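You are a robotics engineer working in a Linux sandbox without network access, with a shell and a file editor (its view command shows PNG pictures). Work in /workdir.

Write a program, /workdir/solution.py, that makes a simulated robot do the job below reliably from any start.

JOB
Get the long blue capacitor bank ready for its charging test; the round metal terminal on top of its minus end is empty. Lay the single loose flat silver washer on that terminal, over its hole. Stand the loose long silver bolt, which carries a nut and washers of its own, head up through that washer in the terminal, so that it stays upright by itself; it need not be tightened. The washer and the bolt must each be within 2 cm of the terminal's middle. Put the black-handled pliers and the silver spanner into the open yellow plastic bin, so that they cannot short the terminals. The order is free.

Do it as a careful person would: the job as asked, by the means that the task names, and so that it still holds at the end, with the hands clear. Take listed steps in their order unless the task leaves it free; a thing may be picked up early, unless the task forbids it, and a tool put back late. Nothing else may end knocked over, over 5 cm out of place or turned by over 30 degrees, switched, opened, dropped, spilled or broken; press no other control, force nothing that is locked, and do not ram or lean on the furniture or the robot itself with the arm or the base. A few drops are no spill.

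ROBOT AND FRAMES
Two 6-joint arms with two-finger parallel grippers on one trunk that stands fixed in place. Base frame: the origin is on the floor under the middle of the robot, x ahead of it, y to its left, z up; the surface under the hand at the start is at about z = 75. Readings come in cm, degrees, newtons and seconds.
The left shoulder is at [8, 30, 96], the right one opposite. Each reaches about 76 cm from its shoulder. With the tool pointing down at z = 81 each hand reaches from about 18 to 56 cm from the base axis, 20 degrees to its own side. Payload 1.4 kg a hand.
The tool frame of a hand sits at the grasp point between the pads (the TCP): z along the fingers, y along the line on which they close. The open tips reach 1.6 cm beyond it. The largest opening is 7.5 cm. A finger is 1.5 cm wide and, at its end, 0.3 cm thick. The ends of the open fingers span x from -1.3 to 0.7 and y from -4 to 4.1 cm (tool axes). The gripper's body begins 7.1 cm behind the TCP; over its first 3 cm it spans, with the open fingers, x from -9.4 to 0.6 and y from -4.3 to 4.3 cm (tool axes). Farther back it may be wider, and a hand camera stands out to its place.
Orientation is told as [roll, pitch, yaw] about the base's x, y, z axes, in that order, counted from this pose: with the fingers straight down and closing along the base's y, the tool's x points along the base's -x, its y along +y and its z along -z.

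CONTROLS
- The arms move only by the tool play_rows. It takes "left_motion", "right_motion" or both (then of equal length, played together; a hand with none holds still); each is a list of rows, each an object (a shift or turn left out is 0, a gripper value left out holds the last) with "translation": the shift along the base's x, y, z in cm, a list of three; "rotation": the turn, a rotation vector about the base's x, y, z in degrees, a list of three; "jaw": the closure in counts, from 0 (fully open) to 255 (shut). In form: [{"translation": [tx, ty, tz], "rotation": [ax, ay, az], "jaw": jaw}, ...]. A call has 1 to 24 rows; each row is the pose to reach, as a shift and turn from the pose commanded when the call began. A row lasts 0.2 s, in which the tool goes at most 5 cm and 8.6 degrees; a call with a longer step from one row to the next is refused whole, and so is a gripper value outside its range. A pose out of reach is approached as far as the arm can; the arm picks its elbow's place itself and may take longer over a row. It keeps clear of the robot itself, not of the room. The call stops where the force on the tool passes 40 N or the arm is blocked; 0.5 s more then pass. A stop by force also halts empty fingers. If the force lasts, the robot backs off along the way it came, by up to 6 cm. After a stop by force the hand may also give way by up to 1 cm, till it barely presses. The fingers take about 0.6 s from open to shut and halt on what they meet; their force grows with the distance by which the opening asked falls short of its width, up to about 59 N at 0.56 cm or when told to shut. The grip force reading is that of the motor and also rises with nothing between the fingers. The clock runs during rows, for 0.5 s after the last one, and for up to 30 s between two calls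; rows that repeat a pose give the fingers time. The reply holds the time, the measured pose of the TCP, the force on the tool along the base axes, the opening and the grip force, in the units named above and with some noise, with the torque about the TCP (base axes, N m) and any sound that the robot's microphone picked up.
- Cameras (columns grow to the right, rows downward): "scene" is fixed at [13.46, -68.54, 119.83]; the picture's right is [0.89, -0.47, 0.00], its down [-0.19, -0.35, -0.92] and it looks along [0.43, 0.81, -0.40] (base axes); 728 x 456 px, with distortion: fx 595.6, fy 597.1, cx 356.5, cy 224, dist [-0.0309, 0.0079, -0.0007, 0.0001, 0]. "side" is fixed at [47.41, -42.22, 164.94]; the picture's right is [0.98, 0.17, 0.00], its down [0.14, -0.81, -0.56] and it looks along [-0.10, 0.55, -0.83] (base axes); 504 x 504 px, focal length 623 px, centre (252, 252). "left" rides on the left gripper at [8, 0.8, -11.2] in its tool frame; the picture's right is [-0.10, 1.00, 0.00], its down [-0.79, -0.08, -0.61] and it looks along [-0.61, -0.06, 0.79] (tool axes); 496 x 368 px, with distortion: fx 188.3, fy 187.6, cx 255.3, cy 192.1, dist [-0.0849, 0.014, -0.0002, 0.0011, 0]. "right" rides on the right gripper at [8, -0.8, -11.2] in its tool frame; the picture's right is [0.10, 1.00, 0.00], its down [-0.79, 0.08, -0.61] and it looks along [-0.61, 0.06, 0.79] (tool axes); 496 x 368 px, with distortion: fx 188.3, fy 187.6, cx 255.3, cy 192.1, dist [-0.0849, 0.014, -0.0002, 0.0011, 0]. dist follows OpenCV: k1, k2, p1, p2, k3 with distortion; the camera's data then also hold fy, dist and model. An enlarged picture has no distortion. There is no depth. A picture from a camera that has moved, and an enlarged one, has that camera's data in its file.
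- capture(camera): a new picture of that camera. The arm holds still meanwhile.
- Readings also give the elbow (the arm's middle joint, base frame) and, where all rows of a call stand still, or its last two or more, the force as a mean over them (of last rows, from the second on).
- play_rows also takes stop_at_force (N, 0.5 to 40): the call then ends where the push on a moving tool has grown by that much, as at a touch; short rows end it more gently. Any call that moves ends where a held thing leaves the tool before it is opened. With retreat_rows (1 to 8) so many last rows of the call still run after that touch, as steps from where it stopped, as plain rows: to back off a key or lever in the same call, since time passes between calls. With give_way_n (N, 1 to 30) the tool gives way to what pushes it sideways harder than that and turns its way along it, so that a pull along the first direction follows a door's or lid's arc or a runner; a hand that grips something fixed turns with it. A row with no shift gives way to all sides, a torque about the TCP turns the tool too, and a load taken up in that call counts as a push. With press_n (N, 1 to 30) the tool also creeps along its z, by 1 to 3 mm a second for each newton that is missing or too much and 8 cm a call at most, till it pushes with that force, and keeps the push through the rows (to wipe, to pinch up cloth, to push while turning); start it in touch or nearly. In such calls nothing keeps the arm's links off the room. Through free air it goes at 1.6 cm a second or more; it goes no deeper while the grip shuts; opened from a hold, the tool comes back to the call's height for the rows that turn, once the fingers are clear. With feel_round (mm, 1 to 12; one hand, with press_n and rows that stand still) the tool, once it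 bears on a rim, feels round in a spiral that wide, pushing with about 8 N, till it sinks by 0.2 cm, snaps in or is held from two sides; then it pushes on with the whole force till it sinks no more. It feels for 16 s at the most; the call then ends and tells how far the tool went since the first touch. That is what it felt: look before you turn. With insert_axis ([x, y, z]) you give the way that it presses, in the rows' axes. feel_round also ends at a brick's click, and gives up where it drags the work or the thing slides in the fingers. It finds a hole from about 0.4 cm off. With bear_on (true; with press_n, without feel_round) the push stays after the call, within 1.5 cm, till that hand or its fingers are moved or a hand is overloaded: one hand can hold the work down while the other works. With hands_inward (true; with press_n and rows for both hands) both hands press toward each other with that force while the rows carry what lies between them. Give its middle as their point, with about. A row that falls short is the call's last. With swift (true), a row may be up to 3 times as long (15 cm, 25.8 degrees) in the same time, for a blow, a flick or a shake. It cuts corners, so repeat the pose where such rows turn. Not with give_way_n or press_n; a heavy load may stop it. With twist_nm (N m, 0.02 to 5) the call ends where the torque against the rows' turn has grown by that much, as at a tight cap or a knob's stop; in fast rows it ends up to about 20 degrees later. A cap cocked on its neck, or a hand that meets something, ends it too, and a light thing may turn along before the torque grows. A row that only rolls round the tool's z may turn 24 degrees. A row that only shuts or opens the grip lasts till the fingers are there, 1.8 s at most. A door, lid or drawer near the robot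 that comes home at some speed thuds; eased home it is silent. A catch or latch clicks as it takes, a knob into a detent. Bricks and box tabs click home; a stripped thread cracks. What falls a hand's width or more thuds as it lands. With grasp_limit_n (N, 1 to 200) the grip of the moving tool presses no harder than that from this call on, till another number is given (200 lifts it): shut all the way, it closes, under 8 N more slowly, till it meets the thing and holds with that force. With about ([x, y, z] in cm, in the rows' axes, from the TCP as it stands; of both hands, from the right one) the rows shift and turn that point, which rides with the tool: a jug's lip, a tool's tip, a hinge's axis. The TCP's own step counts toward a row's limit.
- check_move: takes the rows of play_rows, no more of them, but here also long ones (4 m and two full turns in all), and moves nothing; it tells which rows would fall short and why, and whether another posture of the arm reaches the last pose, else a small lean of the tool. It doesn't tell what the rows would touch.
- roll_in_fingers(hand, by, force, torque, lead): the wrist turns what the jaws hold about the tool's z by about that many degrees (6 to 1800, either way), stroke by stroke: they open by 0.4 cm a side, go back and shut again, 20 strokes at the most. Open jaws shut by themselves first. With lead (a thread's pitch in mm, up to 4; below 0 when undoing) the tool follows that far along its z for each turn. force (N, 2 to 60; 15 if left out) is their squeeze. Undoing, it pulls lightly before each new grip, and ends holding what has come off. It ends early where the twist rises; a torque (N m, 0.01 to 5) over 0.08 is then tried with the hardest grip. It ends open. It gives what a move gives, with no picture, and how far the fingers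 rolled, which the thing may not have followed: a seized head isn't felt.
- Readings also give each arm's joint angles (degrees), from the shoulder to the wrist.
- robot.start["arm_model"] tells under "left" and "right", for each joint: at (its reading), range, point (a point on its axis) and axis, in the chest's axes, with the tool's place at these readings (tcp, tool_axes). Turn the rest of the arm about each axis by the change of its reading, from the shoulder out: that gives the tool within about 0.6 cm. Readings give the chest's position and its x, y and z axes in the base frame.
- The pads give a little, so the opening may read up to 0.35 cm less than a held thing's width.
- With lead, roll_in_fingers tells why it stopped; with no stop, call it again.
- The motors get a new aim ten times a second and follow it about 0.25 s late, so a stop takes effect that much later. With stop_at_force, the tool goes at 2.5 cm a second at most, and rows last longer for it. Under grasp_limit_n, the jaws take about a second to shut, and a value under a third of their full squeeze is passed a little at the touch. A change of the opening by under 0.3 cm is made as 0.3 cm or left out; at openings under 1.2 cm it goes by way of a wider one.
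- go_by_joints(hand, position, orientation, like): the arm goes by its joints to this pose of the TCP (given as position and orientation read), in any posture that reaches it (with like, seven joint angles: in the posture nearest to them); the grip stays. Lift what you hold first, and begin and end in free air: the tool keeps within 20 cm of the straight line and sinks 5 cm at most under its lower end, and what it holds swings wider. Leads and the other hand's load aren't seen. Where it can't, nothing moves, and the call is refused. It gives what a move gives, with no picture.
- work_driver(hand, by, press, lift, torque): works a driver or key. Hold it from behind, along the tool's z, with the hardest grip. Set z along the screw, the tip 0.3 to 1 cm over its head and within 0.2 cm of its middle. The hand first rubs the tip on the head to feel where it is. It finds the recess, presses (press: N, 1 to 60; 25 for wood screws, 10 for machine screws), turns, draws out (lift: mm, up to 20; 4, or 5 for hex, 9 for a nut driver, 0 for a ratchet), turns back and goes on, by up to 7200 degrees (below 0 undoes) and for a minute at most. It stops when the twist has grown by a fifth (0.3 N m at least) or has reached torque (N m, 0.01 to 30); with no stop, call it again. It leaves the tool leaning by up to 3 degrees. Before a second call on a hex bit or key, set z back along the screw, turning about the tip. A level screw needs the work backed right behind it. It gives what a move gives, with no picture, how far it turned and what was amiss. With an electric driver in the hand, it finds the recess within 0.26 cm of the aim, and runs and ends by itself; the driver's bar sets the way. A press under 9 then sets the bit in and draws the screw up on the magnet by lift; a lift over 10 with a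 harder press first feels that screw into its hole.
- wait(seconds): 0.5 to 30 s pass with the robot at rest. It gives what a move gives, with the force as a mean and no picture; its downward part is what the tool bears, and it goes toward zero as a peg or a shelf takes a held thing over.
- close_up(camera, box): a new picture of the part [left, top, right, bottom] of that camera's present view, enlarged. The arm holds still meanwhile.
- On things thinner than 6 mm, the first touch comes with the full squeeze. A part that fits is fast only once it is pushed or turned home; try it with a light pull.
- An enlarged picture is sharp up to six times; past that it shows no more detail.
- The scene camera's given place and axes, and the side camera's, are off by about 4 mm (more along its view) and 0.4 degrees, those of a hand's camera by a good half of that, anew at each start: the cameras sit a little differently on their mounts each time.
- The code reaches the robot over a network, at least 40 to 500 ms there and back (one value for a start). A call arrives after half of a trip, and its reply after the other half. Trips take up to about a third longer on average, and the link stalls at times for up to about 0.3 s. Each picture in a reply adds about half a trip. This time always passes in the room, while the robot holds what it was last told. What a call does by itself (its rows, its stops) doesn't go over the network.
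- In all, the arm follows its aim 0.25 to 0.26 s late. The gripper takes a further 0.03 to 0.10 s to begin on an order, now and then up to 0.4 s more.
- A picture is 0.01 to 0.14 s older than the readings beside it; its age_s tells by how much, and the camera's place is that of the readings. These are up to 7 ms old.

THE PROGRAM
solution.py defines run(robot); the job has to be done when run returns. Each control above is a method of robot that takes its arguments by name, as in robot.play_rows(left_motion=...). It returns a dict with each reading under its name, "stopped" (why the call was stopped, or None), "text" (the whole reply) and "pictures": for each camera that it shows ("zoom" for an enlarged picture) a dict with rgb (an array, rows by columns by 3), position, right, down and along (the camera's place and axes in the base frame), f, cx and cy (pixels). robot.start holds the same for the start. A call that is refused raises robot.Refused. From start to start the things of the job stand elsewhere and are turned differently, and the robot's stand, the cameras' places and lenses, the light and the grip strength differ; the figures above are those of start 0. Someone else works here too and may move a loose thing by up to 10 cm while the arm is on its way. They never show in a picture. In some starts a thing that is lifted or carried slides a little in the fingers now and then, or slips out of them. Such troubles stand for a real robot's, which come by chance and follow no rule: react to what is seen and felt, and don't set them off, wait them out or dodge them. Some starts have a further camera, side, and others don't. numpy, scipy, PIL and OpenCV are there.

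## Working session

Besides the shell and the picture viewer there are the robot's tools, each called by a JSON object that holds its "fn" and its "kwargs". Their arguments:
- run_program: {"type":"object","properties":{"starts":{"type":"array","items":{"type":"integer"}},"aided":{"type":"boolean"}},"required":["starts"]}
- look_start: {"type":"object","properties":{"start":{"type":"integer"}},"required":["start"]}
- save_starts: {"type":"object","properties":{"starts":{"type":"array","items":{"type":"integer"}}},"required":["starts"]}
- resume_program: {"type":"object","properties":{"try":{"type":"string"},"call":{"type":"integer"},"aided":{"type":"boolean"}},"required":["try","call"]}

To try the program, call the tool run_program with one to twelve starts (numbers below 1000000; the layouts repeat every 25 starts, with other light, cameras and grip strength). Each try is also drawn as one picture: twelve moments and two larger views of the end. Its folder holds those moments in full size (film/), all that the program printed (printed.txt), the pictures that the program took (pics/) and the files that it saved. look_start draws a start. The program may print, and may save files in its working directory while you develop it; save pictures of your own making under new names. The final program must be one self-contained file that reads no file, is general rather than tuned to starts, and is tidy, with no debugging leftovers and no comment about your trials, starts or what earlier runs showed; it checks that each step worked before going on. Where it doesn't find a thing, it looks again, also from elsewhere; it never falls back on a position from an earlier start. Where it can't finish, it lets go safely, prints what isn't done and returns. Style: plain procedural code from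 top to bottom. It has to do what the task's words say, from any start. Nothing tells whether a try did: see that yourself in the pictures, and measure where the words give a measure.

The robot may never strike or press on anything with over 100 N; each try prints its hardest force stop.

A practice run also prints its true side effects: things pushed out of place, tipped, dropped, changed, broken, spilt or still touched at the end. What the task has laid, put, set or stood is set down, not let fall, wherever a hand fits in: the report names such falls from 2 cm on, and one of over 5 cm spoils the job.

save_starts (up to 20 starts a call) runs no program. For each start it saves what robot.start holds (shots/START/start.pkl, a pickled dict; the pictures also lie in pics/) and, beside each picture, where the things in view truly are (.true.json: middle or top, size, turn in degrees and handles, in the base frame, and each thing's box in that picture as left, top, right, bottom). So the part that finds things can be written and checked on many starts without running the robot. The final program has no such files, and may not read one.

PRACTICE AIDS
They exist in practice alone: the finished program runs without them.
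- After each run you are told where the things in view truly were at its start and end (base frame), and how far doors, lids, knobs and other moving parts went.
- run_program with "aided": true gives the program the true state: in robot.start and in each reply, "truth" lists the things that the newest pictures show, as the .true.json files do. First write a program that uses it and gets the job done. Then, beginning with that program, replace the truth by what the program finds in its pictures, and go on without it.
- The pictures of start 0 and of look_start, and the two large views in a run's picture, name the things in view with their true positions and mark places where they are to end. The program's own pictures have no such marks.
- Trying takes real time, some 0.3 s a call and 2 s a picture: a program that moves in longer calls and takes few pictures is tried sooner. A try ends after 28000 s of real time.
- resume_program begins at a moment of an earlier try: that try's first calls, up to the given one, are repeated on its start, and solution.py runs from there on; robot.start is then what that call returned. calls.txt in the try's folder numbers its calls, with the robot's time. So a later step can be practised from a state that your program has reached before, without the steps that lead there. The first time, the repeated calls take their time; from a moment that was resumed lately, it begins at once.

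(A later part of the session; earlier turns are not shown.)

```bash
cd /workdir && cat src/j_steps.py src/z_run.py
```

```text
# ---------------------------------------------------------------- taking and letting go

def check_grip(hand, thing):
    """Makes sure that a thing is in the fingers, and measures how it sits there."""
    come_to_rest(hand)
    if not thing.width[0] < opening(hand) < thing.width[1]:
        raise Slipped(f"the {thing.name} missed the fingers or slipped out")
    tool = tool_pose(hand)
    thing.values = pose_values(compose(tool, invert(thing.grip)), thing.values[6])
    view = look(hand, middle_of(thing, thing.values), 1.2 * thing.radius)
    fits = [fit_outline([view], thing.outline, thing.values, spread(thing, slack * thing.radius, tilt))
            for slack, tilt in ((0.06, 0.04), (0.15, 0.12))]
    values, share = fits[int(fits[1][1] > fits[0][1] + 0.04)]
    if share < 0.65 * thing.clear:
        raise Slipped(f"the {thing.name} shifted in the fingers")
    thing.values, thing.grip = values, compose(invert(values_pose(values)), tool)


def grasp(hand, room, thing):
    """Shuts the fingers on a thing that has been found. Flat things are taken with the tips pressed on the bench."""
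    thing.grip, skew = plan_grip(hand, room, thing)
    set_jaw(hand, thing.opening)
    travel(hand, raised(hand, compose(values_pose(thing.values), thing.grip), 5))
    for slack, rise, tries in ((0.4, 1.8, 2), (0.15, 0, 6), (0.1, 0, 6)):
        follow(hand, thing, slack)
        pose = compose(values_pose(thing.values), thing.grip)
        settle(hand, lifted(pose, rise), tries=tries, tolerance=thing.tolerance)
    pressed = thing.flat and thing.values[2] < BENCH + 3
    if thing.flat:
        pose = lifted(pose, -thing.height - thing.grip_height - 0.1)
        move(hand, pose, step=0.15)
    set_jaw(hand, thing.width[1] + 0.2, 5)
    if pressed:
        bear_down(hand, 7)
    set_jaw(hand, 0, 5)
    set_jaw(hand, 0, thing.force)
    thing.taken_at, thing.taken_from = pose, thing.values.copy()
    thing.values[5] += 0.7 * skew
    thing.grip = compose(invert(values_pose(thing.values)), tool_pose(hand))
    check_grip(hand, thing)


def lift(hand, thing):
    hand.load = thing
    move(hand, *climb(hand, thing.taken_at, thing.taken_at[0][2] + 3)[1:], step=0.7)
    check_grip(hand, thing)


def carry(hand, pose):
    """Takes a load to a pose, no higher than it must go to pass over the bank."""
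    travel(hand, pose, BENCH + TERMINAL[2] + 5.5 + hand.load.height + hand.load.grip_height, step=2.5)


def hover(hand, room, thing, rise):
    """Holds a thing above its target, and a little beyond it, so that the camera sees both."""
    position, rotation = plan_rest(hand, room, thing)
    beyond = 1.5 * heading(bearing(-rotation[:, 0]))
    carry(hand, raised(hand, (position + beyond, rotation), rise))
    check_grip(hand, thing)


def let_go(hand):
    """Opens the fingers a little and takes the hand straight up."""
    set_jaw(hand, min(opening(hand) + 1.6, FULL_OPENING))
    hand.load = None
    pose = tool_pose(hand)
    path = climb(hand, pose, max(CRUISE, pose[0][2] + 3))
    move(hand, *path[1:3], step=1.0)
    move(hand, *path[3:])


def put_back(hand, thing):
    """Sets the held thing down as it was found, however it now sits in the fingers."""
    place = values_pose(thing.taken_from)
    if np.linalg.norm(tool_pose(hand)[0] - thing.taken_at[0]) > 5:
        carry(hand, raised(hand, compose(place, thing.grip), 3))
    for rise in (1.0, 0.0, -0.2):
        with suppress(Slipped):
            check_grip(hand, thing)
        settle(hand, lifted(compose(place, thing.grip), rise), invert(thing.grip)[0], tries=2)
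    thing.values = thing.taken_from


def withdraw(hand):
    """After a failure: puts back what the hand still holds, and gets the hand out of the way."""
    thing = hand.load
    if thing and opening(hand) > 0.4:
        with suppress(Failed):
            put_back(hand, thing)
    elif thing:
        below = compose(tool_pose(hand), invert(thing.grip))[0][:2]
        thing.values = np.r_[below, BENCH + thing.height, 0, 0, thing.values[5:]]
    for action in (let_go, park):
        with suppress(Failed):
            action(hand)


# ---------------------------------------------------------------- the steps of the job

def in_bin(room, tool):
    x, y, z = placed(invert(values_pose(room.bin.values)), [middle_of(tool, tool.values)])[0]
    return abs(x) < 8 and abs(y) < 6.5 and z < 5


def stow(hand, room, tool):
    find(hand, room, tool)
    if in_bin(room, tool):
        return
    grasp(hand, room, tool)
    lift(hand, tool)
    hover(hand, room, tool, 15)
    follow(hand, room.bin, 0.4)
    pose = plan_rest(hand, room, tool)
    path = climb(hand, pose, pose[0][2] + 14)[::-1]
    settle(hand, path[0], tolerance=(0.25, 0.5), tries=2)
    move(hand, *path[1:], lifted(pose, -0.3), step=1.0)
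    tool.values = pose_values(compose(tool_pose(hand), invert(tool.grip)), tool.values[6])
    tool.values[2:5] = room.bin.values[2] + room.bin.floor + tool.height, 0, 0
    let_go(hand)
    travel(hand, vantage(hand, room, outline_ends(tool, tool.values)))
    follow(hand, tool, 0.5, 0.6)
    if not in_bin(room, tool):
        raise Failed(f"the {tool.name} is not in the bin")


def off_terminal(room, thing):
    """How far a thing's foot is from the mouth of the terminal's hole: sideways and upward."""
    offset = thing.values[:3] - thing.height * UP - room.terminal.values[:3]
    return np.hypot(*offset[:2]), offset[2]


def lower_onto_terminal(hand, thing, pose, gap, press):
    settle(hand, lifted(pose, gap), invert(thing.grip)[0])
    move(hand, lifted(pose, -press), step=0.2)


def well_between_pads(washer):
    x, _, z = invert(washer.grip)[0] - TIP
    return -0.7 < x < 0.2 and z < -0.02


def lay_washer(hand, room, washer):
    find(hand, room, washer)
    with suppress(Failed):
        if off_terminal(room, washer)[0] < 0.7 and np.linalg.norm(find_hole(hand, room)) < 0.2:
            return
    for _ in range(3):
        grasp(hand, room, washer)
        if well_between_pads(washer):
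            break
    lift(hand, washer)
    hover(hand, room, washer, 2.4)
    follow(hand, room.terminal, 0.4)
    pose, above, way = plan_rest(hand, room, washer), aimed_pose(hand), 0
    for _ in range(4):
        pose = pose[0] + way, pose[1]
        lower_onto_terminal(hand, washer, pose, 0.4, 0.3)
        washer.values[:3] = compose(tool_pose(hand), invert(washer.grip))[0]
        way = find_hole(hand, room)
        if np.linalg.norm(way) < 0.1:
            break
    hand.load = None
    set_jaw(hand, washer.opening + 0.6)
    move(hand, lifted(pose, 1.5), above, step=0.7)
    if np.linalg.norm(find_hole(hand, room)) > 0.3:
        raise Failed("the washer is not over the hole")


def stroke(hand, bolt, pose, centre):
    """Presses lightly on the held bolt and turns it clockwise."""
    pressed = [lifted(turned(pose, centre, -angle), -0.5) for angle in range(0, bolt.stroke + 1, 15)]
    move(hand, *pressed, turned(pose, centre, -bolt.stroke), step=2.0)


def thread_holds(hand, bolt):
    """Turns the held bolt where it stands. A light pull then tells whether its thread has caught."""
    hand.load = None
    stroke(hand, bolt, tool_pose(hand), bolt.values[:3])
    before = tool_pose(hand)
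    move(hand, raised(hand, before, 1.8), step=1.1)
    if tool_pose(hand)[0][2] - before[0][2] > 0.5:
        hand.load = bolt
        return False
    move(hand, before, step=1.1)
    check_grip(hand, bolt)
    return True


def start_thread(hand, room, bolt, aside):
    """Sets the held bolt through the washer, with its aim put aside by so much, and tells whether it has caught."""
    hover(hand, room, bolt, 2.4)
    if np.linalg.norm(find_hole(hand, room)) > 0.35:
        raise Failed("the washer has moved off the hole")
    position, rotation = plan_rest(hand, room, bolt)
    lower_onto_terminal(hand, bolt, (position + rotation[:, :2] @ aside, rotation), WASHER_HEIGHT + 0.3, 0.1)
    check_grip(hand, bolt)
    return off_terminal(room, bolt)[0] < 0.45 and np.hypot(*bolt.values[3:5]) < 0.08 and thread_holds(hand, bolt)


def screw_in(hand, bolt):
    """Turns the bolt on by a turn and a half, stroke by stroke."""
    centre = bolt.values[:3]
    pose = turned(tool_pose(hand), centre, bolt.stroke)
    while bolt.turned < 540:
        set_jaw(hand, bolt.opening)
        move(hand, *(turned(pose, centre, -angle) for angle in range(bolt.stroke - 15, -1, -15)), step=2.0)
        settle(hand, pose, tolerance=(0.12, 0.15), tries=3)
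        if set_jaw(hand, 0, 25) < bolt.width[0]:
            raise Failed("the bolt's head is not in the fingers")
        stroke(hand, bolt, pose, centre)
        bolt.turned += bolt.stroke


def stand_bolt(hand, room, bolt):
    find(hand, room, bolt)
    if bolt.taken_from is not None and off_terminal(room, bolt)[0] > 1:
        lay_washer(hand, room, room.washer)
        find(hand, room, bolt)
    grasp(hand, room, bolt)
    if off_terminal(room, bolt)[0] > 1 or not thread_holds(hand, bolt):
        lift(hand, bolt)
        bolt.turned = 0
        asides = [(0, 0), (0, 0), (0.2, 0), (-0.2, 0), (0, 0.2), (0, -0.2)]
        if not any(start_thread(hand, room, bolt, aside) for aside in asides):
            raise Failed("the bolt's thread does not catch")
    screw_in(hand, bolt)
    let_go(hand)
    follow(hand, bolt, 0.3)
    sideways, upward = off_terminal(room, bolt)
    if sideways > 1.2 or upward > 0.8 or np.hypot(*bolt.values[3:5]) > 0.1:
        raise Failed("the bolt does not stand in the terminal")


def persist(step, thing, hands, room):
    """Tries a step till it has worked, with the hand nearer to the target. If that finds no way, the other takes over."""
    handovers = 0
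    for _ in range(8):
        try:
            if not room.views:
                map_room(hands, room)
            nearer_first = sorted(hands, key=lambda hand: np.linalg.norm(hand.pivots[0] - thing.target.values[:3]))
            hand = nearer_first[handovers % 2]
            step(hand, room, thing)
            park(hand)
            return True
        except Failed as trouble:
            print(f"Setback with the {thing.name}: {trouble}.")
            for hand in hands:
                withdraw(hand)
            handovers += isinstance(trouble, NoWay)
            if handovers == 4:
                break
            if not isinstance(trouble, Slipped):
                room.views = []
    return False


def run(robot):
    hands, room = [make_hand(robot, name) for name in ("left", "right")], make_room()
    undone = []
    for tool in (room.spanner, room.pliers):
        if not persist(stow, tool, hands, room):
            undone.append(f"the {tool.name} into the bin")
    if not persist(lay_washer, room.washer, hands, room):
        undone += ["the washer onto the terminal", "the bolt into the terminal"]
    elif not persist(stand_bolt, room.bolt, hands, room):
        undone.append("the bolt into the terminal")
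    print(f"Not done: {', '.join(undone)}." if undone else "The job is done.")
```

```bash
cd /workdir && cat src/c_cam.py src/d_fit.py src/e_things.py
```

```text
# ---------------------------------------------------------------- cameras

def picture_axes(picture):
    return nearest_rotation([picture["right"], picture["down"], picture["along"]])


def make_view(picture):
    return SimpleNamespace(
        rgb=picture["rgb"], position=np.array(picture["position"], float), axes=picture_axes(picture),
        focal=np.array([picture["f"], picture.get("fy", picture["f"])]),
        centre=np.array([picture["cx"], picture["cy"]]) - 0.5, dist=np.array(picture.get("dist", np.zeros(5))),
        hand=None)


def camera_pose(hand, tool):
    mount = TIP + hand.mount_turn @ (hand.camera[0] + hand.mount_shift - TIP)
    return tool[0] + tool[1] @ mount, tool[1] @ hand.mount_turn @ hand.camera[1]


def place_view(view):
    """Gives a hand camera's view the true poses of the tool and of the camera."""
    view.tool = to_true(view.hand, view.read, view.joints)
    view.position, view.axes = camera_pose(view.hand, view.tool)


def hand_view(hand, picture):
    view = make_view(picture)
    rotation = view.axes @ hand.camera[1].T
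    view.hand, view.joints, view.opening = hand, read_joints(hand), opening(hand)
    view.read = (view.position - rotation @ hand.camera[0], rotation)
    place_view(view)
    return view


def look(hand, target=None, radius=0.0):
    """A picture from the hand's camera: the whole view, or enlarged to a radius round a target."""
    come_to_rest(hand)
    if target is None:
        return hand_view(hand, hand.robot.capture(camera=hand.name)["pictures"][hand.name])
    position, axes = camera_pose(hand, tool_pose(hand))
    whole = SimpleNamespace(
        position=position, axes=axes, focal=np.array([hand.lens["f"], hand.lens["fy"]]),
        centre=np.array([hand.lens["cx"], hand.lens["cy"]]), dist=np.array(hand.lens["dist"]))
    frame = np.array(hand.frame, float)
    height = hand.lens["f"] * radius / np.linalg.norm(target - whole.position)
    half = frame / frame[1] * np.clip(height, frame[1] / 12, frame[1] / 2.05)
    middle = np.clip(project(whole, target), half, frame - half)
    box = [int(round(edge)) for edge in (*(middle - half), *(middle + half))]
    return hand_view(hand, hand.robot.close_up(camera=hand.name, box=box)["pictures"]["zoom"])


def project(view, points):
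    """Pixels of points; those behind the camera or far outside its view land far off the picture."""
    local = (points - view.position) @ view.axes
    plane = local[..., :2] / np.maximum(local[..., 2:], 1e-3)
    if view.dist.any():
        k1, k2, p1, p2 = view.dist[:4]
        plane = np.clip(plane, -3, 3)
        x, y = plane[..., 0], plane[..., 1]
        r2 = x * x + y * y
        gain = 1 + k1 * r2 + k2 * r2 * r2
        plane = np.stack([x * gain + 2 * p1 * x * y + p2 * (r2 + 2 * x * x),
                          y * gain + 2 * p2 * x * y + p1 * (r2 + 2 * y * y)], axis=-1)
    return np.clip(plane * view.focal + view.centre, -9999, 9999)


def sight_lines(view, pixels):
    """Directions of pixels in the camera's own axes, scaled to a depth of one."""
    plane = (np.asarray(pixels, float).reshape(-1, 1, 2) - view.centre) / view.focal
    plane = cv2.undistortPointsIter(plane, np.eye(3), view.dist, None, None, (3, 30, 1e-9))
    return np.c_[plane.reshape(-1, 2), np.ones(len(plane))]


def at_height(view, pixels, height):
    lines = sight_lines(view, pixels) @ view.axes.T
    return view.position + lines * (height - view.position[2]) / lines[:, 2:]


# ---------------------------------------------------------------- calibration

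# Finger sections in the tool frame: z, x of the edge away from the camera, thickness.
FINGER = np.array([[1.6, -0.62, 0.3], [0.2, -1.8, 0.55], [-1.8, -3.6, 1.2], [-3.7, -5.8, 1.9], [-5.5, -9.2, 2.6]])


def own_hand_mask(view):
    """255 where a hand camera sees the room, 0 where it sees its own gripper."""
    mask = np.full(view.rgb.shape[:2], 255, np.uint8)
    if view.hand is None:
        return mask
    parts = [[(x, y, z) for x in (-9.4, 0.6) for y in (-6.0, 6.0) for z in (-6.3, -10.5)],
             [(x, y, z) for x in (-7.5, -1.0) for y in (-3.5, 3.5) for z in (-10.0, -17.0)]]
    for side in (-1, 1):
        corners = [[(x, side * (view.opening / 2 + y), z) for x in (back, TIP[0] + 0.04) for y in (-0.04, thick + 0.05)]
                   for z, back, thick in FINGER + [0.04, 0, 0]]
        parts += [upper + lower for upper, lower in zip(corners, corners[1:])]
    for part in parts:
        pixels = project(view, view.tool[0] + np.array(part) @ view.tool[1].T)
        cv2.fillConvexPoly(mask, cv2.convexHull(np.int32(pixels)), 0)
    return cv2.erode(mask, np.ones((5, 5), np.uint8))


def feature_matches(views):
    """Rows of: both views' numbers, both sight lines, and the match's uncertainty in pixels."""
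    sift, features, rows = cv2.SIFT_create(contrastThreshold=0.02, enable_precise_upscale=True), [], []
    for view in views:
        grey = (255 * (cv2.cvtColor(view.rgb, cv2.COLOR_RGB2GRAY) / 255) ** 0.6).astype(np.uint8)
        points, words = sift.detectAndCompute(grey, own_hand_mask(view))
        features.append((sight_lines(view, [point.pt for point in points]),
                         np.sqrt(words / words.sum(1, keepdims=True)), np.array([point.size for point in points])))
    for i, (lines_i, words_i, sizes_i) in enumerate(features):
        for j, (lines_j, words_j, sizes_j) in enumerate(features[:i]):
            likeness = words_i @ words_j.T
            best, ranked = likeness.argmax(1), np.sort(likeness, axis=1)
            clear = 1 - ranked[:, -1] < 0.5 * (1 - ranked[:, -2])
            a = np.flatnonzero(clear & (likeness.argmax(0)[best] == np.arange(len(best))))
            if len(a) >= 12:
                b = best[a]
                rows.append(np.c_[[i] * len(a), [j] * len(a), lines_i[a], lines_j[b],
                                  0.3 + 0.025 * (sizes_i[a] + sizes_j[b])])
    return np.vstack(rows) if rows else np.zeros((0, 9))


def calibrate(hands, views):
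    """Finds the joint offsets, sag and camera mounts with which the views' sight lines meet."""
    matches = feature_matches(views)
    first, second = matches[:, 0].astype(int), matches[:, 1].astype(int)

    def apply(values):
        for hand, own in zip(hands, values.reshape(len(hands), -1)):
            hand.offsets = own[:6] * [0.5, 0.7, 0.8, 3, 3, 3]
            hand.sag = np.r_[0, [0.42, 0.78, 2.3, 1.6] + own[6:10] * [0.15, 0.3, 0.5, 0.4], 0]
            hand.mount_turn = turn(0.2 * own[10:13])
            hand.base_shift = np.zeros(3)
            hand.base_shift = 0.25 * own[13:16] - pose_error(hand, hand.home)[0]
        for view in views:
            place_view(view)

    def misses(values):
        apply(values)
        positions, axes = np.array([view.position for view in views]), np.array([view.axes for view in views])
        a = np.einsum("nij,nj->ni", axes[first], matches[:, 2:5])
        b = np.einsum("nij,nj->ni", axes[second], matches[:, 5:8])
        base = positions[second] - positions[first]
        across_a, across_b = np.cross(base, a), np.cross(base, b)
        spread = np.sqrt((across_a ** 2).sum(1) + (across_b ** 2).sum(1))
        return (across_a * b).sum(1) / spread * views[0].focal[0] / matches[:, 8]

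    def residuals(values, scale):
        miss = misses(values)
        return np.r_[np.sign(miss) * scale * np.sqrt(np.log1p((miss / scale) ** 2)) / 2, values]

    values = np.zeros(16 * len(hands))
    for scale, tolerance in ((10, 1e-2), (3, 1e-3), (1, 1e-5)):
        values = least_squares(residuals, values, args=(scale,), ftol=tolerance).x
    met = np.abs(misses(values)) < 1.5
    owner = np.array([hands.index(view.hand) for view in views])
    return [int((met & (owner[first] == k) & (owner[second] == k)).sum()) for k in range(len(hands))]


# Survey poses of the left hand (x, y, z, yaw, pitch, roll); the right hand's are mirrored.
SURVEY = [(30, 30, 100, 0, 0, 0), (30, 19, 100, -10, 0, 0), (27, 7, 100, -25, 3, 0), (32, 12, 100, -55, 8, 0),
          (37, 19, 101, -30, 14, 10), (44, 18, 99, -15, 36, 0), (43, 7, 102, -15, 26, -8), (37, 9, 100, 18, 15, 0),
          (32, 14, 100, 45, 8, 0), (26, 22, 98, 12, 14, 0)]


def survey(hand, rise):
    """Pictures of the bench from many sides. On the way, measures where the camera sits on the hand."""
    side, views, tips = hand.side, [], []
    for number, (x, y, z, yaw, pitch, roll) in enumerate(SURVEY):
        pose = np.array([x, side * y, z], float), attitude(side * yaw, pitch, side * roll)
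        move(hand, raised(hand, pose, rise), step=4.0)
        views.append(look(hand))
        if number in (2, 5, 6):
            tips.append(look(hand, views[-1].tool[0], 4.0))
    shift, share = fit_outline(tips, fingertip_outline, np.zeros(3), [0.25] * 3, lambda view: np.ones(view.rgb.shape[:2]))
    if share < 0.4:
        raise Failed(f"the {hand.name} camera does not show the fingertips")
    hand.mount_shift = hand.mount_shift + shift
    park(hand)
    return views


def park(hand):
    travel(hand, (np.array([28.0, hand.side * 32, CRUISE]), attitude(0, 10)), step=4.0)
    set_jaw(hand, FULL_OPENING)


# ---------------------------------------------------------------- outlines

def edge_field(rgb, blur=1.2):
    """For each pixel, how clear an edge is there, as a vector at twice the angle of its normal."""
    shade = cv2.GaussianBlur(np.sqrt(rgb.astype(np.float32) + 4), (0, 0), blur)
    dx, dy = cv2.Sobel(shade, cv2.CV_32F, 1, 0), cv2.Sobel(shade, cv2.CV_32F, 0, 1)
    field = np.dstack([(dx * dx - dy * dy).sum(2), 2 * (dx * dy).sum(2)])
    strength = np.sqrt(np.linalg.norm(field, axis=2)) + 1e-4
    ridge = cv2.morphologyEx(strength, cv2.MORPH_TOPHAT, np.ones((9, 9), np.uint8)) + 1e-4
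    peak = cv2.dilate(ridge, np.ones((5, 5), np.uint8))
    grain = max(np.percentile(strength, 40), 0.15)
    return field * ((ridge / strength) ** 2 / (peak * np.hypot(peak, 8 * grain)))[..., None]


def strokes(*lines):
    """The short strokes, as pairs of points, that make up some lines of points."""
    return np.concatenate([np.stack([line[:-1], line[1:]], axis=1) for line in lines])


def polyline(corners, counts):
    corners = np.array(corners, float)
    return np.vstack([np.linspace(a, b, count, endpoint=False)
                      for a, b, count in zip(corners, corners[1:], np.resize(counts, len(corners) - 1))] + [corners[-1:]])


def arc(view, centre, axis, radius, start=-180, end=180):
    """Part of a circle; its angles count from the side that faces the camera."""
    across = unit(np.cross(axis, view.position - centre))
    angles = np.radians(np.linspace(start, end, (end - start) // 8 + 1))[:, None]
    return centre + radius * (np.cos(angles) * np.cross(across, axis) + np.sin(angles) * across)


def flanks(view, start, end, radius, count):
    """The two lines that bound a rod in a view."""
    across = radius * unit(np.cross(end - start, view.position - start))
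    return [np.linspace(start, end, count) + side * across for side in (-1, 1)]


def outline_pixels(view, outline):
    """Middles of an outline's strokes in a view, and their normals in the form of an edge field.

    Strokes that look very short there count for less.
    """
    ends = project(view, outline)
    x, y = (ends[:, 1] - ends[:, 0] + 1e-6).T
    weights = np.minimum(np.hypot(x, y), 8)
    return ends.mean(1), np.c_[y * y - x * x, -2 * x * y] * (weights / weights.mean() / (x * x + y * y))[:, None]


def sample(field, pixels):
    return cv2.remap(field, np.float32(pixels), None, cv2.INTER_LINEAR)


def fit_outline(views, outline, start, spread, window=own_hand_mask):
    """Searches round the start for the values with which outline(values, view) lies on the views' edges.

    Only edges inside window(view) count. Returns the values, and the share of the outline there that finds an edge.
    """
    random = np.random.default_rng(0)
    masks = [np.float32(window(view) > 0) for view in views]
    fields = [edge_field(view.rgb) * mask[..., None] for view, mask in zip(views, masks)]
    start, steps = np.array(start, float), np.diag(np.array(spread, float))
    crowd, leader = random.normal(size=(12000, len(start))), np.zeros(len(start))
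    for blur in (3.0, 2.5, 2.0, 1.5, 1.0, 0.7, 0.4, 0.2):
        scores, stiffness = -0.001 * (crowd ** 2).sum(1), 4 * np.eye(len(start))
        for view, field in zip(views, fields):
            values = start + leader @ steps
            pixels, normals = outline_pixels(view, outline(values, view))
            slopes = np.array([project(view, outline(values + step / 10, view)).mean(1) - pixels for step in steps]) * 10
            soft = cv2.GaussianBlur(field, (0, 0), blur) * np.hypot(1, blur / 1.2) if blur > 0.8 else field
            found = sample(soft, pixels + np.tensordot(crowd - leader, slopes, 1))
            scores += found.reshape(len(crowd), -1) @ normals.ravel() / len(pixels) / len(views)
            angles = np.arctan2(normals[:, 1], normals[:, 0]) / 2
            across = slopes[..., 0] * np.cos(angles) + slopes[..., 1] * np.sin(angles)
            stiffness += across @ across.T / len(pixels) / len(views) / blur ** 2
        best = crowd[np.argsort(-scores)[:30]]
        leader = best[0]
        crowd = np.repeat(best, 80, axis=0)
        crowd += random.multivariate_normal(0 * leader, np.linalg.inv(stiffness), len(crowd))
        crowd[::80] = best
    values, found, seen = start + np.median(best, axis=0) @ steps, 0, 0
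    for view, field, mask in zip(views, fields, masks):
        pixels, normals = outline_pixels(view, outline(values, view))
        found += (sample(field, pixels[None])[0] * normals).sum()
        seen += max(sample(mask, pixels[None])[0] @ np.hypot(*normals.T), len(pixels) / 3)
    return values, found / seen


# ---------------------------------------------------------------- things

def fingertip_outline(shift, view):
    lines = [polyline([(0.47, 0.31, 1.45), (0.48, 0.53, 0.2)], 16), polyline([(0.48, 0.12, 1.6), (0.48, 0.23, 1.6)], 6),
             polyline([(0.2, 0.01, 1.58), (-0.62, 0.01, 1.6), (-1.38, 0.0, 0.7)], 8)]
    lines = [(line + [0, view.opening / 2, 0]) * [1, side, 1] for line in lines for side in (-1, 1)]
    return view.tool[0] + (strokes(*lines) - shift) @ view.tool[1].T


# A thing's place is given by seven values: its origin, the two slopes of its upright axis, its heading
# and its state: by how much the pliers' handles are pressed together, or 1 for a spanner on its back.

def values_pose(values):
    axis = unit(np.r_[values[3:5], 1.0])
    ahead = unit(np.cross(heading(values[5] + 90), axis))
    return values[:3], np.c_[ahead, np.cross(axis, ahead), axis]


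def pose_values(pose, state):
    position, rotation = pose
    return np.r_[position, rotation[:2, 2] / rotation[2, 2], bearing(rotation[:, 0]), state]


def mirrored(*lines):
    return [line * [1, side, 1] for line in lines for side in (-1, 1)]


def washer_outline(values, view):
    """The origin is the middle of its top face."""
    top, axis = values[:3], values_pose(values)[1][:, 2]
    rounded, low = top - 0.025 * axis, top - WASHER_HEIGHT * axis
    return strokes(arc(view, top, axis, 1.174, 88, 272), arc(view, rounded, axis, 1.171, -72, 72),
                   arc(view, low, axis, 1.187, -88, 88), arc(view, top, axis, 0.613, -88, 88),
                   arc(view, rounded, axis, 0.626, 112, 248), arc(view, low, axis, 0.616, 132, 228))


def terminal_outline(values, view):
    """The origin is the mouth of its hole."""
    top, axis = values[:3], values_pose(values)[1][:, 2]
    return strokes(arc(view, top, axis, 1.033, -96, 96), arc(view, top, axis, 1.04, 96, 264),
                   arc(view, top - 0.062 * axis, axis, 1.101, -96, 96),
                   arc(view, top, axis, 0.41, -88, 88), arc(view, top, axis, 0.4, 92, 268))


def hole_outline(mouth, view):
    return strokes(arc(view, mouth, UP, 0.4))


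def washer_window(top, view):
    """Where a view shows what lies under the hole of a level washer."""
    masks = [cv2.fillConvexPoly(np.zeros(view.rgb.shape[:2], np.uint8), np.int32(project(view, rim).round()), 1)
             for rim in (arc(view, top - depth * UP, UP, 0.56) for depth in (0, WASHER_HEIGHT))]
    return masks[0] & masks[1]


def bolt_outline(values, view):
    """The origin is its tip. The outline has its big washer, its shank, its flange and its head."""
    tip, axis = values[:3], values_pose(values)[1][:, 2]
    return strokes(arc(view, tip + 0.92 * axis, axis, 1.36, -136, 136), arc(view, tip + 0.66 * axis, axis, 1.36, -48, 48),
                   *flanks(view, tip + 2.4 * axis, tip + 4.8 * axis, 0.38, 12),
                   arc(view, tip + 6.16 * axis, axis, 0.88, -96, 96), arc(view, tip + 6.7 * axis, axis, 0.66, 120, 240))


def ring(x, z, radius, start=-180, end=180):
    return np.array([[x, 0, z] + radius * heading(angle) for angle in range(start, end + 1, 15)])


PLIERS_HALF = strokes(
    polyline([(4.85, -0.5, 0.22), (4.2, -0.82, 0.22), (3.2, -1.12, 0.23), (1.75, -1.26, 0.38), (0.6, -1.23, 0.44)], 4),
    polyline([(-0.7, 1.2, 0.25), (-1.8, 1.12, 0.35), (-2.85, 1.51, 0.07), (-3.7, 1.9, 0.03), (-5.7, 2.61, 0.08),
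              (-7.7, 3.08, 0.08), (-9.2, 3.2, 0), (-10.7, 3.13, -0.08), (-11.37, 2.73, -0.2), (-11.47, 2.12, -0.1),
              (-10.7, 1.82, -0.13), (-9.2, 1.96, 0), (-7.7, 1.85, 0.09), (-5.7, 1.39, 0), (-3.7, 0.78, -0.15),
              (-3.05, 0.6, 0), (-1.25, 0.29, 0.2)], 4), ring(0, 0.5, 1.15, 90, 180), ring(0, 0.5, 0.5, 0, 180))
SPANNER_LINES = strokes(
    *mirrored(polyline([(-6.2, 0.66, 0), (-4.5, 0.58, 0), (0, 0.6, 0), (3, 0.68, 0), (4.7, 0.72, 0), (6, 0.89, 0)], 6)),
    ring(-7.55, 0.37, 1.02), ring(-7.55, 0.37, 0.72), ring(7.42, 0.1, 1.45, 75, 300) + [0, 0.18, 0],
    polyline([(8.3, 1.12, 0.1), (6.98, 0.8, 0.1), (6.85, 0, 0.1), (7.3, -0.56, 0.1), (8.65, -0.18, 0.1)], [5, 3, 3, 5]))
BIN_LINES = strokes(*mirrored(
    polyline([(11.5, 0, 6.9), (11.5, 6, 6.9), (11.5, 6, 12.5), (11.5, 7.2, 12.5), (-11.5, 7.2, 12.5), (-11.5, 0, 12.5)],
             [8, 8, 2, 24, 8]),
    polyline([(11.2, 0, 0), (11.2, 6.9, 0), (-11.2, 6.9, 0), (-11.2, 0, 0)], [4, 12, 4])))


def pliers_outline(values, view):
    """The origin is their pivot; they head toward their jaws."""
    return placed(values_pose(values), np.concatenate(mirrored(PLIERS_HALF @ turn([0, 0, values[6] / 2]).T)))


def spanner_outline(values, view):
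    """The origin is the middle of its shank; it heads toward its open end."""
    face = 1 - 2 * values[6]
    return placed(values_pose(values), SPANNER_LINES * [1, face, face])


def bin_outline(values, view):
    """The origin is the middle of its foot; it heads toward its low front."""
    return placed(values_pose(values), BIN_LINES)
```

```bash
cd /workdir && cat src/f_find.py src/g_plan.py src/h_room.py src/i_see.py
```

```text
# ---------------------------------------------------------------- searching the bench

PLAN_CORNER, PLAN_SIZE = np.array([16.0, -50.0]), (58, 115)     # the part of the bench that is searched


def plan_pixels(view, height, scale):
    """Where the cells of a plan of the bench, at a height, lie in a view."""
    cells = np.moveaxis(np.mgrid[:PLAN_SIZE[0] + 1, :PLAN_SIZE[1] + 1], 0, -1) + PLAN_CORNER
    pixels = np.float32(project(view, np.dstack([cells, np.full(cells.shape[:2], height)])))
    rows, columns = np.float32(np.mgrid[:PLAN_SIZE[0] * scale, :PLAN_SIZE[1] * scale] / scale)
    return cv2.remap(pixels, columns, rows, cv2.INTER_LINEAR)


def yellow(rgb):
    red, green, blue = np.moveaxis(cv2.blur(rgb, (3, 3)) + 2.0, -1, 0)
    return (blue < 0.5 * green) & (green > 0.4 * red + 1.2 * np.minimum(blue, 0.2 * red)) & (green < 1.15 * red)


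def blue(rgb):
    red, green, blue = np.moveaxis(cv2.blur(rgb, (3, 3)) + 2.0, -1, 0)
    return (blue > 1.3 * red) & (blue > 1.15 * green)


def footprint(views, colour, size):
    """The likeliest place of an upright block of a colour and size, as (score, values)."""
    layers = [np.dstack([colour(view.rgb) * own_hand_mask(view), own_hand_mask(view)]) for view in views]
    solid = 1.0
    for level in np.linspace(1.0, size[2] - 1.0, 4):
        votes = sum(sample(layer, plan_pixels(view, BENCH + level, 2)) / 255 for view, layer in zip(views, layers))
        solid = np.minimum(solid, votes[..., 0] / (votes[..., 1] + 0.5))
    cells, places = np.moveaxis(np.mgrid[-46:47, -46:47], 0, -1) / 2, []
    for angle in range(0, 180, 2):
        outside = (np.abs(cells @ turn([0, 0, angle])[:2, :2]) - np.array(size[:2]) / 2).max(2)
        body, margin = np.clip(0.5 - 2 * outside, 0, 1), (outside > 0.5) & (outside < 3)
        scores = cv2.filter2D(solid ** 2, -1, body / body.sum() - margin / margin.sum(), borderType=cv2.BORDER_REPLICATE)
        cell = np.unravel_index(scores.argmax(), scores.shape)
        places.append((scores[cell], np.r_[np.array(cell) / 2 + PLAN_CORNER, BENCH, 0, 0, angle, 0]))
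    return max(places, key=lambda place: place[0])


def plan_edges(views, height, scale):
    """The edges that the views agree on in a level plane."""
    total, weights = 0, 0.5
    for view in views:
        pixels = plan_pixels(view, height, scale)
        weight = sample(np.float32(cv2.erode(own_hand_mask(view), None, borderValue=0) > 0), pixels)
        detail = np.abs(np.linalg.det(np.stack(np.gradient(pixels, axis=(0, 1)), axis=-1)))
        weight *= np.minimum(detail, 1.5)
        if height < BENCH + 3:
            weight *= 1 - sample(np.float32(yellow(view.rgb) | blue(view.rgb)), pixels)
        total = total + edge_field(sample(view.rgb, pixels), 0.8) * weight[..., None]
        weights = weights + weight
    return cv2.GaussianBlur(total / weights[..., None], (0, 0), 0.8)


def search(views, thing, floor, scale=6):
    """The likeliest places, best first, of a thing that rests at the height of a floor."""
    if not views:
        return []
    overhead = SimpleNamespace(position=np.array([-300.0, 0.0, 1000.0]))
    fields, best, best_heading = {}, -1, 0
    for angle in thing.headings:
        lines = thing.outline(np.array([0, 0, thing.height, 0, 0, angle, 0], float), overhead)
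        lines = lines[np.abs(lines[:, 0, 2] - lines[:, 1, 2]) < 0.15]
        x, y = (lines[:, 1, :2] - lines[:, 0, :2]).T
        normals = np.c_[x * x - y * y, -2 * x * y] / np.hypot(x, y)[:, None]
        levels, scores = np.round(lines[:, 0, 2] / 3), 0
        for level in set(levels):
            own = levels == level
            if level not in fields:
                field = plan_edges(views, floor + lines[own, :, 2].mean(), scale)
                fields[level] = *cv2.split(field), (field ** 2).sum(2)
            half = int(np.abs(lines[own, :, :2]).max() * scale) + scale
            stencil = np.zeros((2 * half + 1, 2 * half + 1, 3), np.float32)
            cells = np.rint(np.linspace(*lines[own, :, :2].swapaxes(0, 1), 9)[1::2] * scale).astype(int) + half
            np.add.at(stencil[..., :2], (cells[..., 0], cells[..., 1]), normals[own] / 4)
            stencil[..., 2] = cv2.dilate(np.float32(stencil.any(2)), cv2.getStructuringElement(cv2.MORPH_ELLIPSE, (9, 9)))
            sums = [cv2.filter2D(fields[level][k], -1, stencil[..., k]) for k in range(3)]
            scores += (sums[0] + sums[1]) / np.sqrt(sums[2] / stencil[..., 2].sum() + 0.05 ** 2)
        scores /= np.hypot(x, y).sum()
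        best_heading, best = np.where(scores > best, angle, best_heading), np.maximum(scores, best)
    peaks = np.argwhere(best == cv2.dilate(best, np.ones((2 * scale + 1,) * 2, np.uint8)))
    return [np.r_[np.array(cell) / scale + PLAN_CORNER, floor + thing.height, 0, 0, best_heading[cell], 0]
            for cell in sorted(map(tuple, peaks), key=lambda cell: -best[cell])[:5]]


# ---------------------------------------------------------------- room to move

def spaced(*corners):
    """Points along a line through some corners, less than a centimetre apart."""
    return polyline(corners, np.int32(np.linalg.norm(np.diff(corners, axis=0), axis=1) / 0.9) + 1)


def rectangle(back, front, half_width, z):
    return spaced(*[(x, y * half_width, z) for x, y in ((back, -1), (front, -1), (front, 1), (back, 1), (back, -1))])


def hand_points(width):
    """Points on the edges of the gripper and its camera, all but the fingertips."""
    z, back, thick = FINGER[1:].T
    finger = spaced(*stacked(back, width / 2 + thick, z), *stacked(TIP[0], width / 2 + thick, z)[::-1])
    upright = spaced((-9.4, 4.3, -6.5), (-9.4, 4.3, -9.3), (-9.4, 3.0, -12.4), (-7.3, 3.0, -15.0))
    camera = [spaced((7.2, y, -12.5), (8.7, y, -11.0), (10.2, y, -12.5)) for y in (-1.9, 0.0, 1.9)]
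    return np.vstack([*mirrored(finger, upright), rectangle(-9.4, 0.6, 4.3, -6.5), rectangle(-9.4, 0.6, 4.3, -9.3)[::2],
                      spaced((-1.4, 0, -12.7), (8.0, 0, -12.7)), *camera])


def obstacles(room, without=None):
    """Boxes, as a pose with the low and the high corner, round the shoulders and the tall things on the bench."""
    boxes = [(values_pose(thing.values), *box) for thing in (room.shoulders, room.bank, room.bin, room.bolt)
             if thing is not without and thing.values is not None for box in thing.solids]
    return [(invert(pose), np.add(low, high) / 2, np.subtract(high, low) / 2) for pose, low, high in boxes]


def clearance(points, boxes):
    gaps = []
    for back, middle, half in boxes:
        beyond = np.abs(points @ back[1].T + (back[0] - middle)) - half
        gaps.append(np.sqrt((np.maximum(beyond, 0) ** 2).sum(-1).min(-1)))
    return np.min(gaps, axis=0)


def tightness(hand, pose, points, boxes):
    """About 1 where the points pass an obstacle by 1 cm or a joint is 4 degrees from its limit; less is better."""
    gaps = stacked(clearance(placed(pose, points), boxes), reach_margin(hand, pose) / 4)
    wrist = (rough_joints(hand, pose)[..., 4:] - hand.zeros[4:]) / [60, 200]
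    return np.exp((1 - np.maximum(gaps, -2)) / 0.4).sum(-1) + (wrist ** 2).sum(-1)


def choose(cost, ranges):
    """The values with the least cost, by several random searches side by side, and that cost.

    Each range is: lowest, highest, preferred value, and the departure from it that costs 1.
    """
    random = np.random.default_rng(0)
    low, high, preferred, slack = np.array(ranges, float).T
    count = 4 * np.count_nonzero(high > low)
    trials = random.uniform(low, high, (count, 60, len(low)))
    for spread in np.geomspace(0.25, 0.01, count // 2 + 4):
        costs = cost(np.vstack(trials).T).reshape(count, -1) + (((trials - preferred) / slack) ** 2).sum(2)
        best = trials[np.arange(count), costs.argmin(1)]
        steps = random.normal(size=(count, 16, len(low))) * (random.random((count, 16, len(low))) < 0.5)
        trials = np.clip(best[:, None] + spread * (high - low) * steps, low, high)
        trials[:, 0] = best
    values = best[costs.min(1).argmin()]
    return values, cost(values[:, None])[0]


def vantage(hand, room, spots, swing=0.0):
    """A pose high up from which the hand's camera has a free view of some spots. It points at the first."""
    def pose(values):
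        rotation = attitude(bearing(spot - hand.pivots[0]) + values[0], values[1])
        along = rotation[..., 2]
        return spot + along * (max(CRUISE, spot[2] + 9) - spot[2]) / along[..., 2:], rotation

    def cost(values):
        lens = compose(pose(values), hand.camera)[0]
        hidden = [clearance(np.linspace(point + 0.5 * UP, lens, 40, axis=1)[:, 3:], boxes) < 0.6 for point in spots]
        return tightness(hand, pose(values), hand_points(FULL_OPENING), boxes) + 4 * np.mean(hidden, axis=0)

    spot, boxes = spots[0], obstacles(room)
    values, tight = choose(cost, [(-100, 100, swing, 40), (-15, 50, 0, 30)])
    if tight > 9:
        raise NoWay(f"the {hand.name} hand cannot look there")
    return pose(values)


def grip_pose(thing, values):
    """The tool's pose in a thing's frame, for a shift along the thing, a yaw, a pitch, a roll and a skew."""
    shift, yaw, pitch, roll, skew = values
    yaw = np.round(yaw / thing.symmetry) * thing.symmetry + skew
    behind = thing.behind * swung(yaw)[..., 0]
    return by_tip(stacked(shift, 0, thing.grip_height) - behind, attitude(yaw, pitch, roll))


def rest_pose(thing, values):
    """A thing's pose on its target, for the place of its middle, the gap under it, a yaw, a pitch and a roll."""
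    x, y, gap, yaw, pitch, roll = values
    lengthwise = np.round(yaw / 180) * 180
    rotation = swung(lengthwise + (yaw - lengthwise) * thing.slant / 90, pitch, roll)
    middle = rotation @ thing.middle
    position = stacked(x - middle[..., 0], y - middle[..., 1],
                       thing.target.floor + gap - (rotation[..., 2, :] @ thing.hull.T).min(-1))
    return compose(values_pose(thing.target.values), (position, rotation))


def rest_tightness(hand, room, thing, grip, values):
    """How tight it is where a thing is set down and on the way there, and how far it has left to sink."""
    rest, boxes = rest_pose(thing, values), obstacles(room, thing)
    pose = compose(rest, grip)
    points, load = hand_points(thing.opening), placed(invert(grip), thing.hull)
    points = np.concatenate([np.broadcast_to(points, load.shape[:-2] + points.shape), load], axis=-2)
    sink = placed(rest, [thing.middle])[..., 0, 2] - thing.middle[2] + thing.hull[:, 2].min() - thing.target.values[2]
    later = turned(pose, rest[0], -thing.stroke) if thing.stroke else raised(hand, pose, 9)
    return (((sink - thing.target.floor) / 1.3) ** 4 + tightness(hand, pose, points, boxes)
            + 0.3 * sum(tightness(hand, other, points, boxes) for other in (raised(hand, pose, 4), later)))


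def plan_grip(hand, room, thing):
    """The grip with which there is room both to take a thing and to set it down.

    Also gives its skew: the fingers turn the thing by that much as they shut.
    """
    def cost(values):
        pose = compose(values_pose(thing.values), grip_pose(thing, values[:5]))
        return (tightness(hand, pose, points, obstacles(room, thing))
                + rest_tightness(hand, room, thing, grip_pose(thing, (*values[:4], 0)), values[5:]))

    points = np.vstack([hand_points(thing.opening), spaced(hand.camera[0], TIP)[:-3]])
    values, tight = choose(cost, thing.grips + thing.rests)
    if tight > 10:
        raise NoWay(f"there is no room to take the {thing.name}")
    return grip_pose(thing, values[:5]), values[4]


def plan_rest(hand, room, thing):
    """The tool's pose for setting the held thing down."""
    values, tight = choose(lambda values: rest_tightness(hand, room, thing, thing.grip, values), thing.rests)
    if tight > 12:
        raise NoWay(f"there is no room to set the {thing.name} down")
    return compose(rest_pose(thing, values), thing.grip)


# ---------------------------------------------------------------- what is known of the things

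def make_thing(name, outline, hull, **known):
    """The hull is a set of points round the thing, in its own frame."""
    low, high = hull.min(0), hull.max(0)
    usual = dict(middle=(low + high) / 2, height=-low[2], radius=np.linalg.norm(high - low) / 2 + 1.0,
                 values=None, grip=None, taken_from=None, lean=(0, 0), slant=90, stroke=0)
    return SimpleNamespace(name=name, outline=outline, hull=hull, **(usual | known))


def block_points(back, front, half_width, low, high):
    return np.vstack([rectangle(back, front, half_width, z) for z in (low, high)])


def make_room():
    """Grips and rests are the ranges that choose() may use; see grip_pose() and rest_pose()."""
    fixed, any_yaw, upright = (0, 0, 0, 1), (-210, 210, 0, 9999), ((0, 0, 0, 1),) * 2
    room = SimpleNamespace(views=[])
    room.shoulders = SimpleNamespace(values=np.zeros(7), solids=[((0, y - 8, 70), (17, y + 8, 102)) for y in (-30, 30)])
    room.bank = SimpleNamespace(values=None, solids=[((-18.7, -3.1, 0), (18.7, 3.1, 13.4)), ((-18.3, -1.5, 0), (-15.3, 1.5, 19))])
    room.bin = make_thing(
        "bin", bin_outline, block_points(-11.5, 11.5, 7.2, 0, 12.3), clear=0.3, twist=3, floor=0.3,
        solids=[((-11.6, -7.3, 0), (-10.1, 7.3, 12.3)),
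                ((11.1, -7.3, 0), (11.6, 7.3, 6.9)), ((-11.6, 6.8, 0), (11.6, 7.3, 12.3)), ((-11.6, -7.3, 0), (11.6, -6.8, 12.3)),
                ((11.1, 5.9, 0), (11.6, 7.3, 12.3)), ((11.1, -7.3, 0), (11.6, -5.9, 12.3))])
    room.terminal = make_thing(
        "terminal", terminal_outline, block_points(-1.1, 1.1, 1.1, -0.8, 0), clear=0.4, twist=0,
        floor=0.0)
    room.spanner = make_thing(
        "spanner", spanner_outline, block_points(-8.7, 8.7, 1.5, -0.4, 0.4), clear=0.32, twist=6,
        headings=range(0, 360, 4), target=room.bin, symmetry=180, grip_height=0.05, behind=0.0, flat=True, tolerance=(0.2, 0.2),
        slant=25, opening=3.2, width=(0.8, 1.8), force=200,
        grips=[(-4, 4, 0, 3), any_yaw, (0, 38, 8, 30), (-8, 8, 0, 6), (-10, 10, 0, 10)],
        rests=[(-2, 2, 0, 5), (-4.5, 4.5, 3.5, 3), (0, 1, 0, 0.5), any_yaw, (-9, 9, 0, 5), (-14, 14, 0, 20)])
    room.pliers = make_thing(
        "pliers", pliers_outline, np.vstack([block_points(-11.5, -4, 3.2, -0.6, 0.6), block_points(-4, 5, 1.3, -0.5, 0.5)]),
        clear=0.32, twist=6,
        headings=range(0, 360, 4), target=room.bin, symmetry=180, grip_height=-0.15, behind=0.0, flat=True, tolerance=(0.2, 0.2),
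        slant=25, opening=4.0, width=(1.8, 3.2), force=200,
        grips=[(-1.6, -1.6, -1.6, 1), any_yaw, (0, 38, 8, 30), (-8, 8, 0, 8), (-14, 14, 0, 14)],
        rests=[(-2, 2, 0, 5), (-2.5, 2.5, -1.5, 3), (0, 1.6, 0, 1.5), any_yaw, (-12, 12, 0, 9), (-8, 8, 0, 8)])
    room.washer = make_thing(
        "washer", washer_outline, block_points(-1.2, 1.2, 1.2, -WASHER_HEIGHT, 0), clear=0.36, twist=0, lean=(0, 0.12),
        headings=[0], target=room.terminal, symmetry=1, grip_height=0.2, behind=0.14, flat=True, tolerance=(0.06, 0.12),
        opening=3.3, width=(2.1, 2.6), force=12,
        grips=[fixed, any_yaw, (10, 38, 10, 15), fixed, fixed], rests=[*upright, fixed, any_yaw, *upright])
    room.bolt = make_thing(
        "bolt", bolt_outline, block_points(-1.35, 1.35, 1.35, 0, 6.8), clear=0.38, twist=0, lean=(0.03, 0.03),
        headings=[0], target=room.terminal, symmetry=1, grip_height=5.1, behind=0.4, flat=False, tolerance=(0.06, 0.12),
        stroke=60, turned=0, opening=3.2, width=(1.3, 2.1), force=200, solids=[((-1.35, -1.35, 0), (1.35, 1.35, 6.8))],
        grips=[fixed, any_yaw, (10, 35, 10, 15), fixed, fixed], rests=[*upright, fixed, any_yaw, *upright])
    return room


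# ---------------------------------------------------------------- finding things

def middle_of(thing, values):
    return placed(values_pose(values), [thing.middle])[0]


def outline_ends(thing, values):
    """A thing's middle, and the points that lie farthest from it along its heading."""
    reach = (thing.hull[:, 0].max() - thing.middle[0]) * np.array([[0, 0, 0], [-1, 0, 0], [1, 0, 0]])
    return placed(values_pose(values), thing.middle + reach)


def spread(thing, slack, tilt=0.0):
    """How far each of a thing's values may be off, when its place may be off by the slack."""
    return [slack, slack, min(slack, 0.3), tilt, tilt, slack * thing.twist, 3.0 * (thing.outline is pliers_outline)]


def measure(hand, thing, values, slack, doubt=1.0):
    """Takes a close picture and fits a thing there. Gives its values, or None if too little of it shows."""
    view = look(hand, middle_of(thing, values), thing.radius + 2 * slack)
    starts = [np.r_[values[:6], face] for face in (0, 1)] if thing.outline is spanner_outline else [values]
    tilt = thing.lean[int(values[2] > BENCH + 3)]
    fits = [fit_outline([view], thing.outline, start, spread(thing, slack, tilt)) for start in starts]
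    found, share = max(fits, key=lambda fit: fit[1])
    return found if share > thing.clear * doubt and abs(found[2] - values[2]) < 1.2 else None


def follow(hand, thing, slack, doubt=None):
    """Measures a thing again, near where it was."""
    values = measure(hand, thing, thing.values, slack, doubt or 0.55 + 0.7 * slack)
    if values is None:
        raise Failed(f"the {thing.name} cannot be seen in the expected place")
    thing.values = values


def look_round(hand, room, thing, spot):
    """Pictures of the surroundings of a spot, from two sides."""
    views = []
    for swing in (-30, 30):
        with suppress(NoWay):
            travel(hand, vantage(hand, room, spot[None], swing))
            views.append(look(hand, spot, 13 + thing.radius))
    return views


def guesses(hand, room, thing):
    """Places where a thing may be, the likeliest first. When they run out, the hand looks round for more."""
    mouth = room.terminal.values[:3]
    if thing.values is not None:
        yield thing.values
    if thing.taken_from is None:
        yield from search(room.views, thing, BENCH)[:2]
    elif thing.target is room.terminal:
        yield np.r_[mouth + thing.height * UP, 0, 0, 0, 0]
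        yield from search(look_round(hand, room, thing, mouth), thing, mouth[2] - 0.45)[:2]
    hint = mouth[:2] if thing.values is None else thing.values[:2]
    spots = [np.array([x, y]) for x in (34, 52) for y in range(-32, 49, 16) if y * hand.side > -20]
    for spot in [hint] + sorted(spots, key=lambda spot: np.linalg.norm(spot - hint)):
        yield from search(look_round(hand, room, thing, np.r_[spot, BENCH + thing.height]), thing, BENCH)[:2]


def find(hand, room, thing):
    """Makes sure where a thing is, with a close picture from above."""
    for guess in guesses(hand, room, thing):
        with suppress(NoWay):
            travel(hand, vantage(hand, room, outline_ends(thing, guess)))
            values = measure(hand, thing, guess, 0.5, 1.1)
            if values is not None:
                thing.values = values
                return
    raise NoWay(f"the {hand.name} camera does not find the {thing.name}")


def find_terminal(hand, room, bank):
    """Looks at the bank's ends, the nearer one first, for the terminal that is empty."""
    ends = [np.r_[bank[:5], bank[5] + flip, 0] for flip in (0, 180)]
    tops = [placed(values_pose(end), [TERMINAL])[0] for end in ends]
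    if room.terminal.values is not None and min(np.linalg.norm(tops - room.terminal.values[:3], axis=1)) < 2.5:
        return
    for end, top in sorted(zip(ends, tops), key=lambda pair: np.linalg.norm(pair[1])):
        room.bank.values = end
        for swing in (0, 40):
            travel(hand, vantage(hand, room, top[None], swing))
            room.terminal.values = measure(hand, room.terminal, np.r_[top, 0, 0, 0, 0], 0.7)
            if room.terminal.values is not None:
                end[:2] += room.terminal.values[:2] - top[:2]
                return
    raise Failed("no empty terminal is to be seen")


def find_hole(hand, room):
    """Measures the washer on the terminal, and the hole through it. Gives the level way from one to the other."""
    washer, terminal = room.washer, room.terminal
    view = look(hand, washer.values[:3], 2.8)
    values, share = fit_outline([view], washer_outline, np.r_[washer.values[:3], 0, 0, 0, 0], spread(washer, 0.4))
    top = values[:3]
    expected = np.r_[(top + terminal.values[:3])[:2] / 2, top[2] - WASHER_HEIGHT]
    mouth, hole_share = fit_outline([view], hole_outline, expected, [0.2, 0.2, 0], lambda view: washer_window(top, view))
    if share < 0.3 or hole_share < 0.15 or np.linalg.norm((mouth - terminal.values[:3])[:2]) > 0.7:
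        raise Failed("the terminal's hole is not to be seen through the washer")
    washer.values, terminal.values[:3] = values, mouth
    return mouth - top + WASHER_HEIGHT * UP


def map_room(hands, room):
    """Looks over the bench with both hands, and places the bank and the bin by their colours."""
    for hand in hands:
        park(hand)
    views = [view for hand in hands for view in survey(hand, 2 * (room.bank.values is not None))]
    if min(calibrate(hands, views)) < 100:
        raise Failed("the pictures are too poor to measure with")
    (bank_score, bank), (bin_score, box) = footprint(views, blue, (37.4, 6.2, 13.6)), footprint(views, yellow, (23, 14.5, 12.3))
    if bank_score < 0.15 or bin_score < 0.3:
        raise Failed("the bank or the bin is not to be seen")
    nearest = sorted(views, key=lambda view: np.linalg.norm(view.position - box[:3]))[:8]
    fits = [fit_outline(nearest, bin_outline, np.r_[box[:5], box[5] + flip, 0], spread(room.bin, 1.0)) for flip in (0, 180)]
    room.bin.values = max(fits, key=lambda fit: fit[1])[0]
    if room.bolt.values is None:
        room.bolt.values = search(views, room.bolt, BENCH)[0]
    hand = min(hands, key=lambda hand: np.linalg.norm(hand.pivots[0] - bank[:3]))
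    find_terminal(hand, room, bank)
    park(hand)
    room.views = views
```

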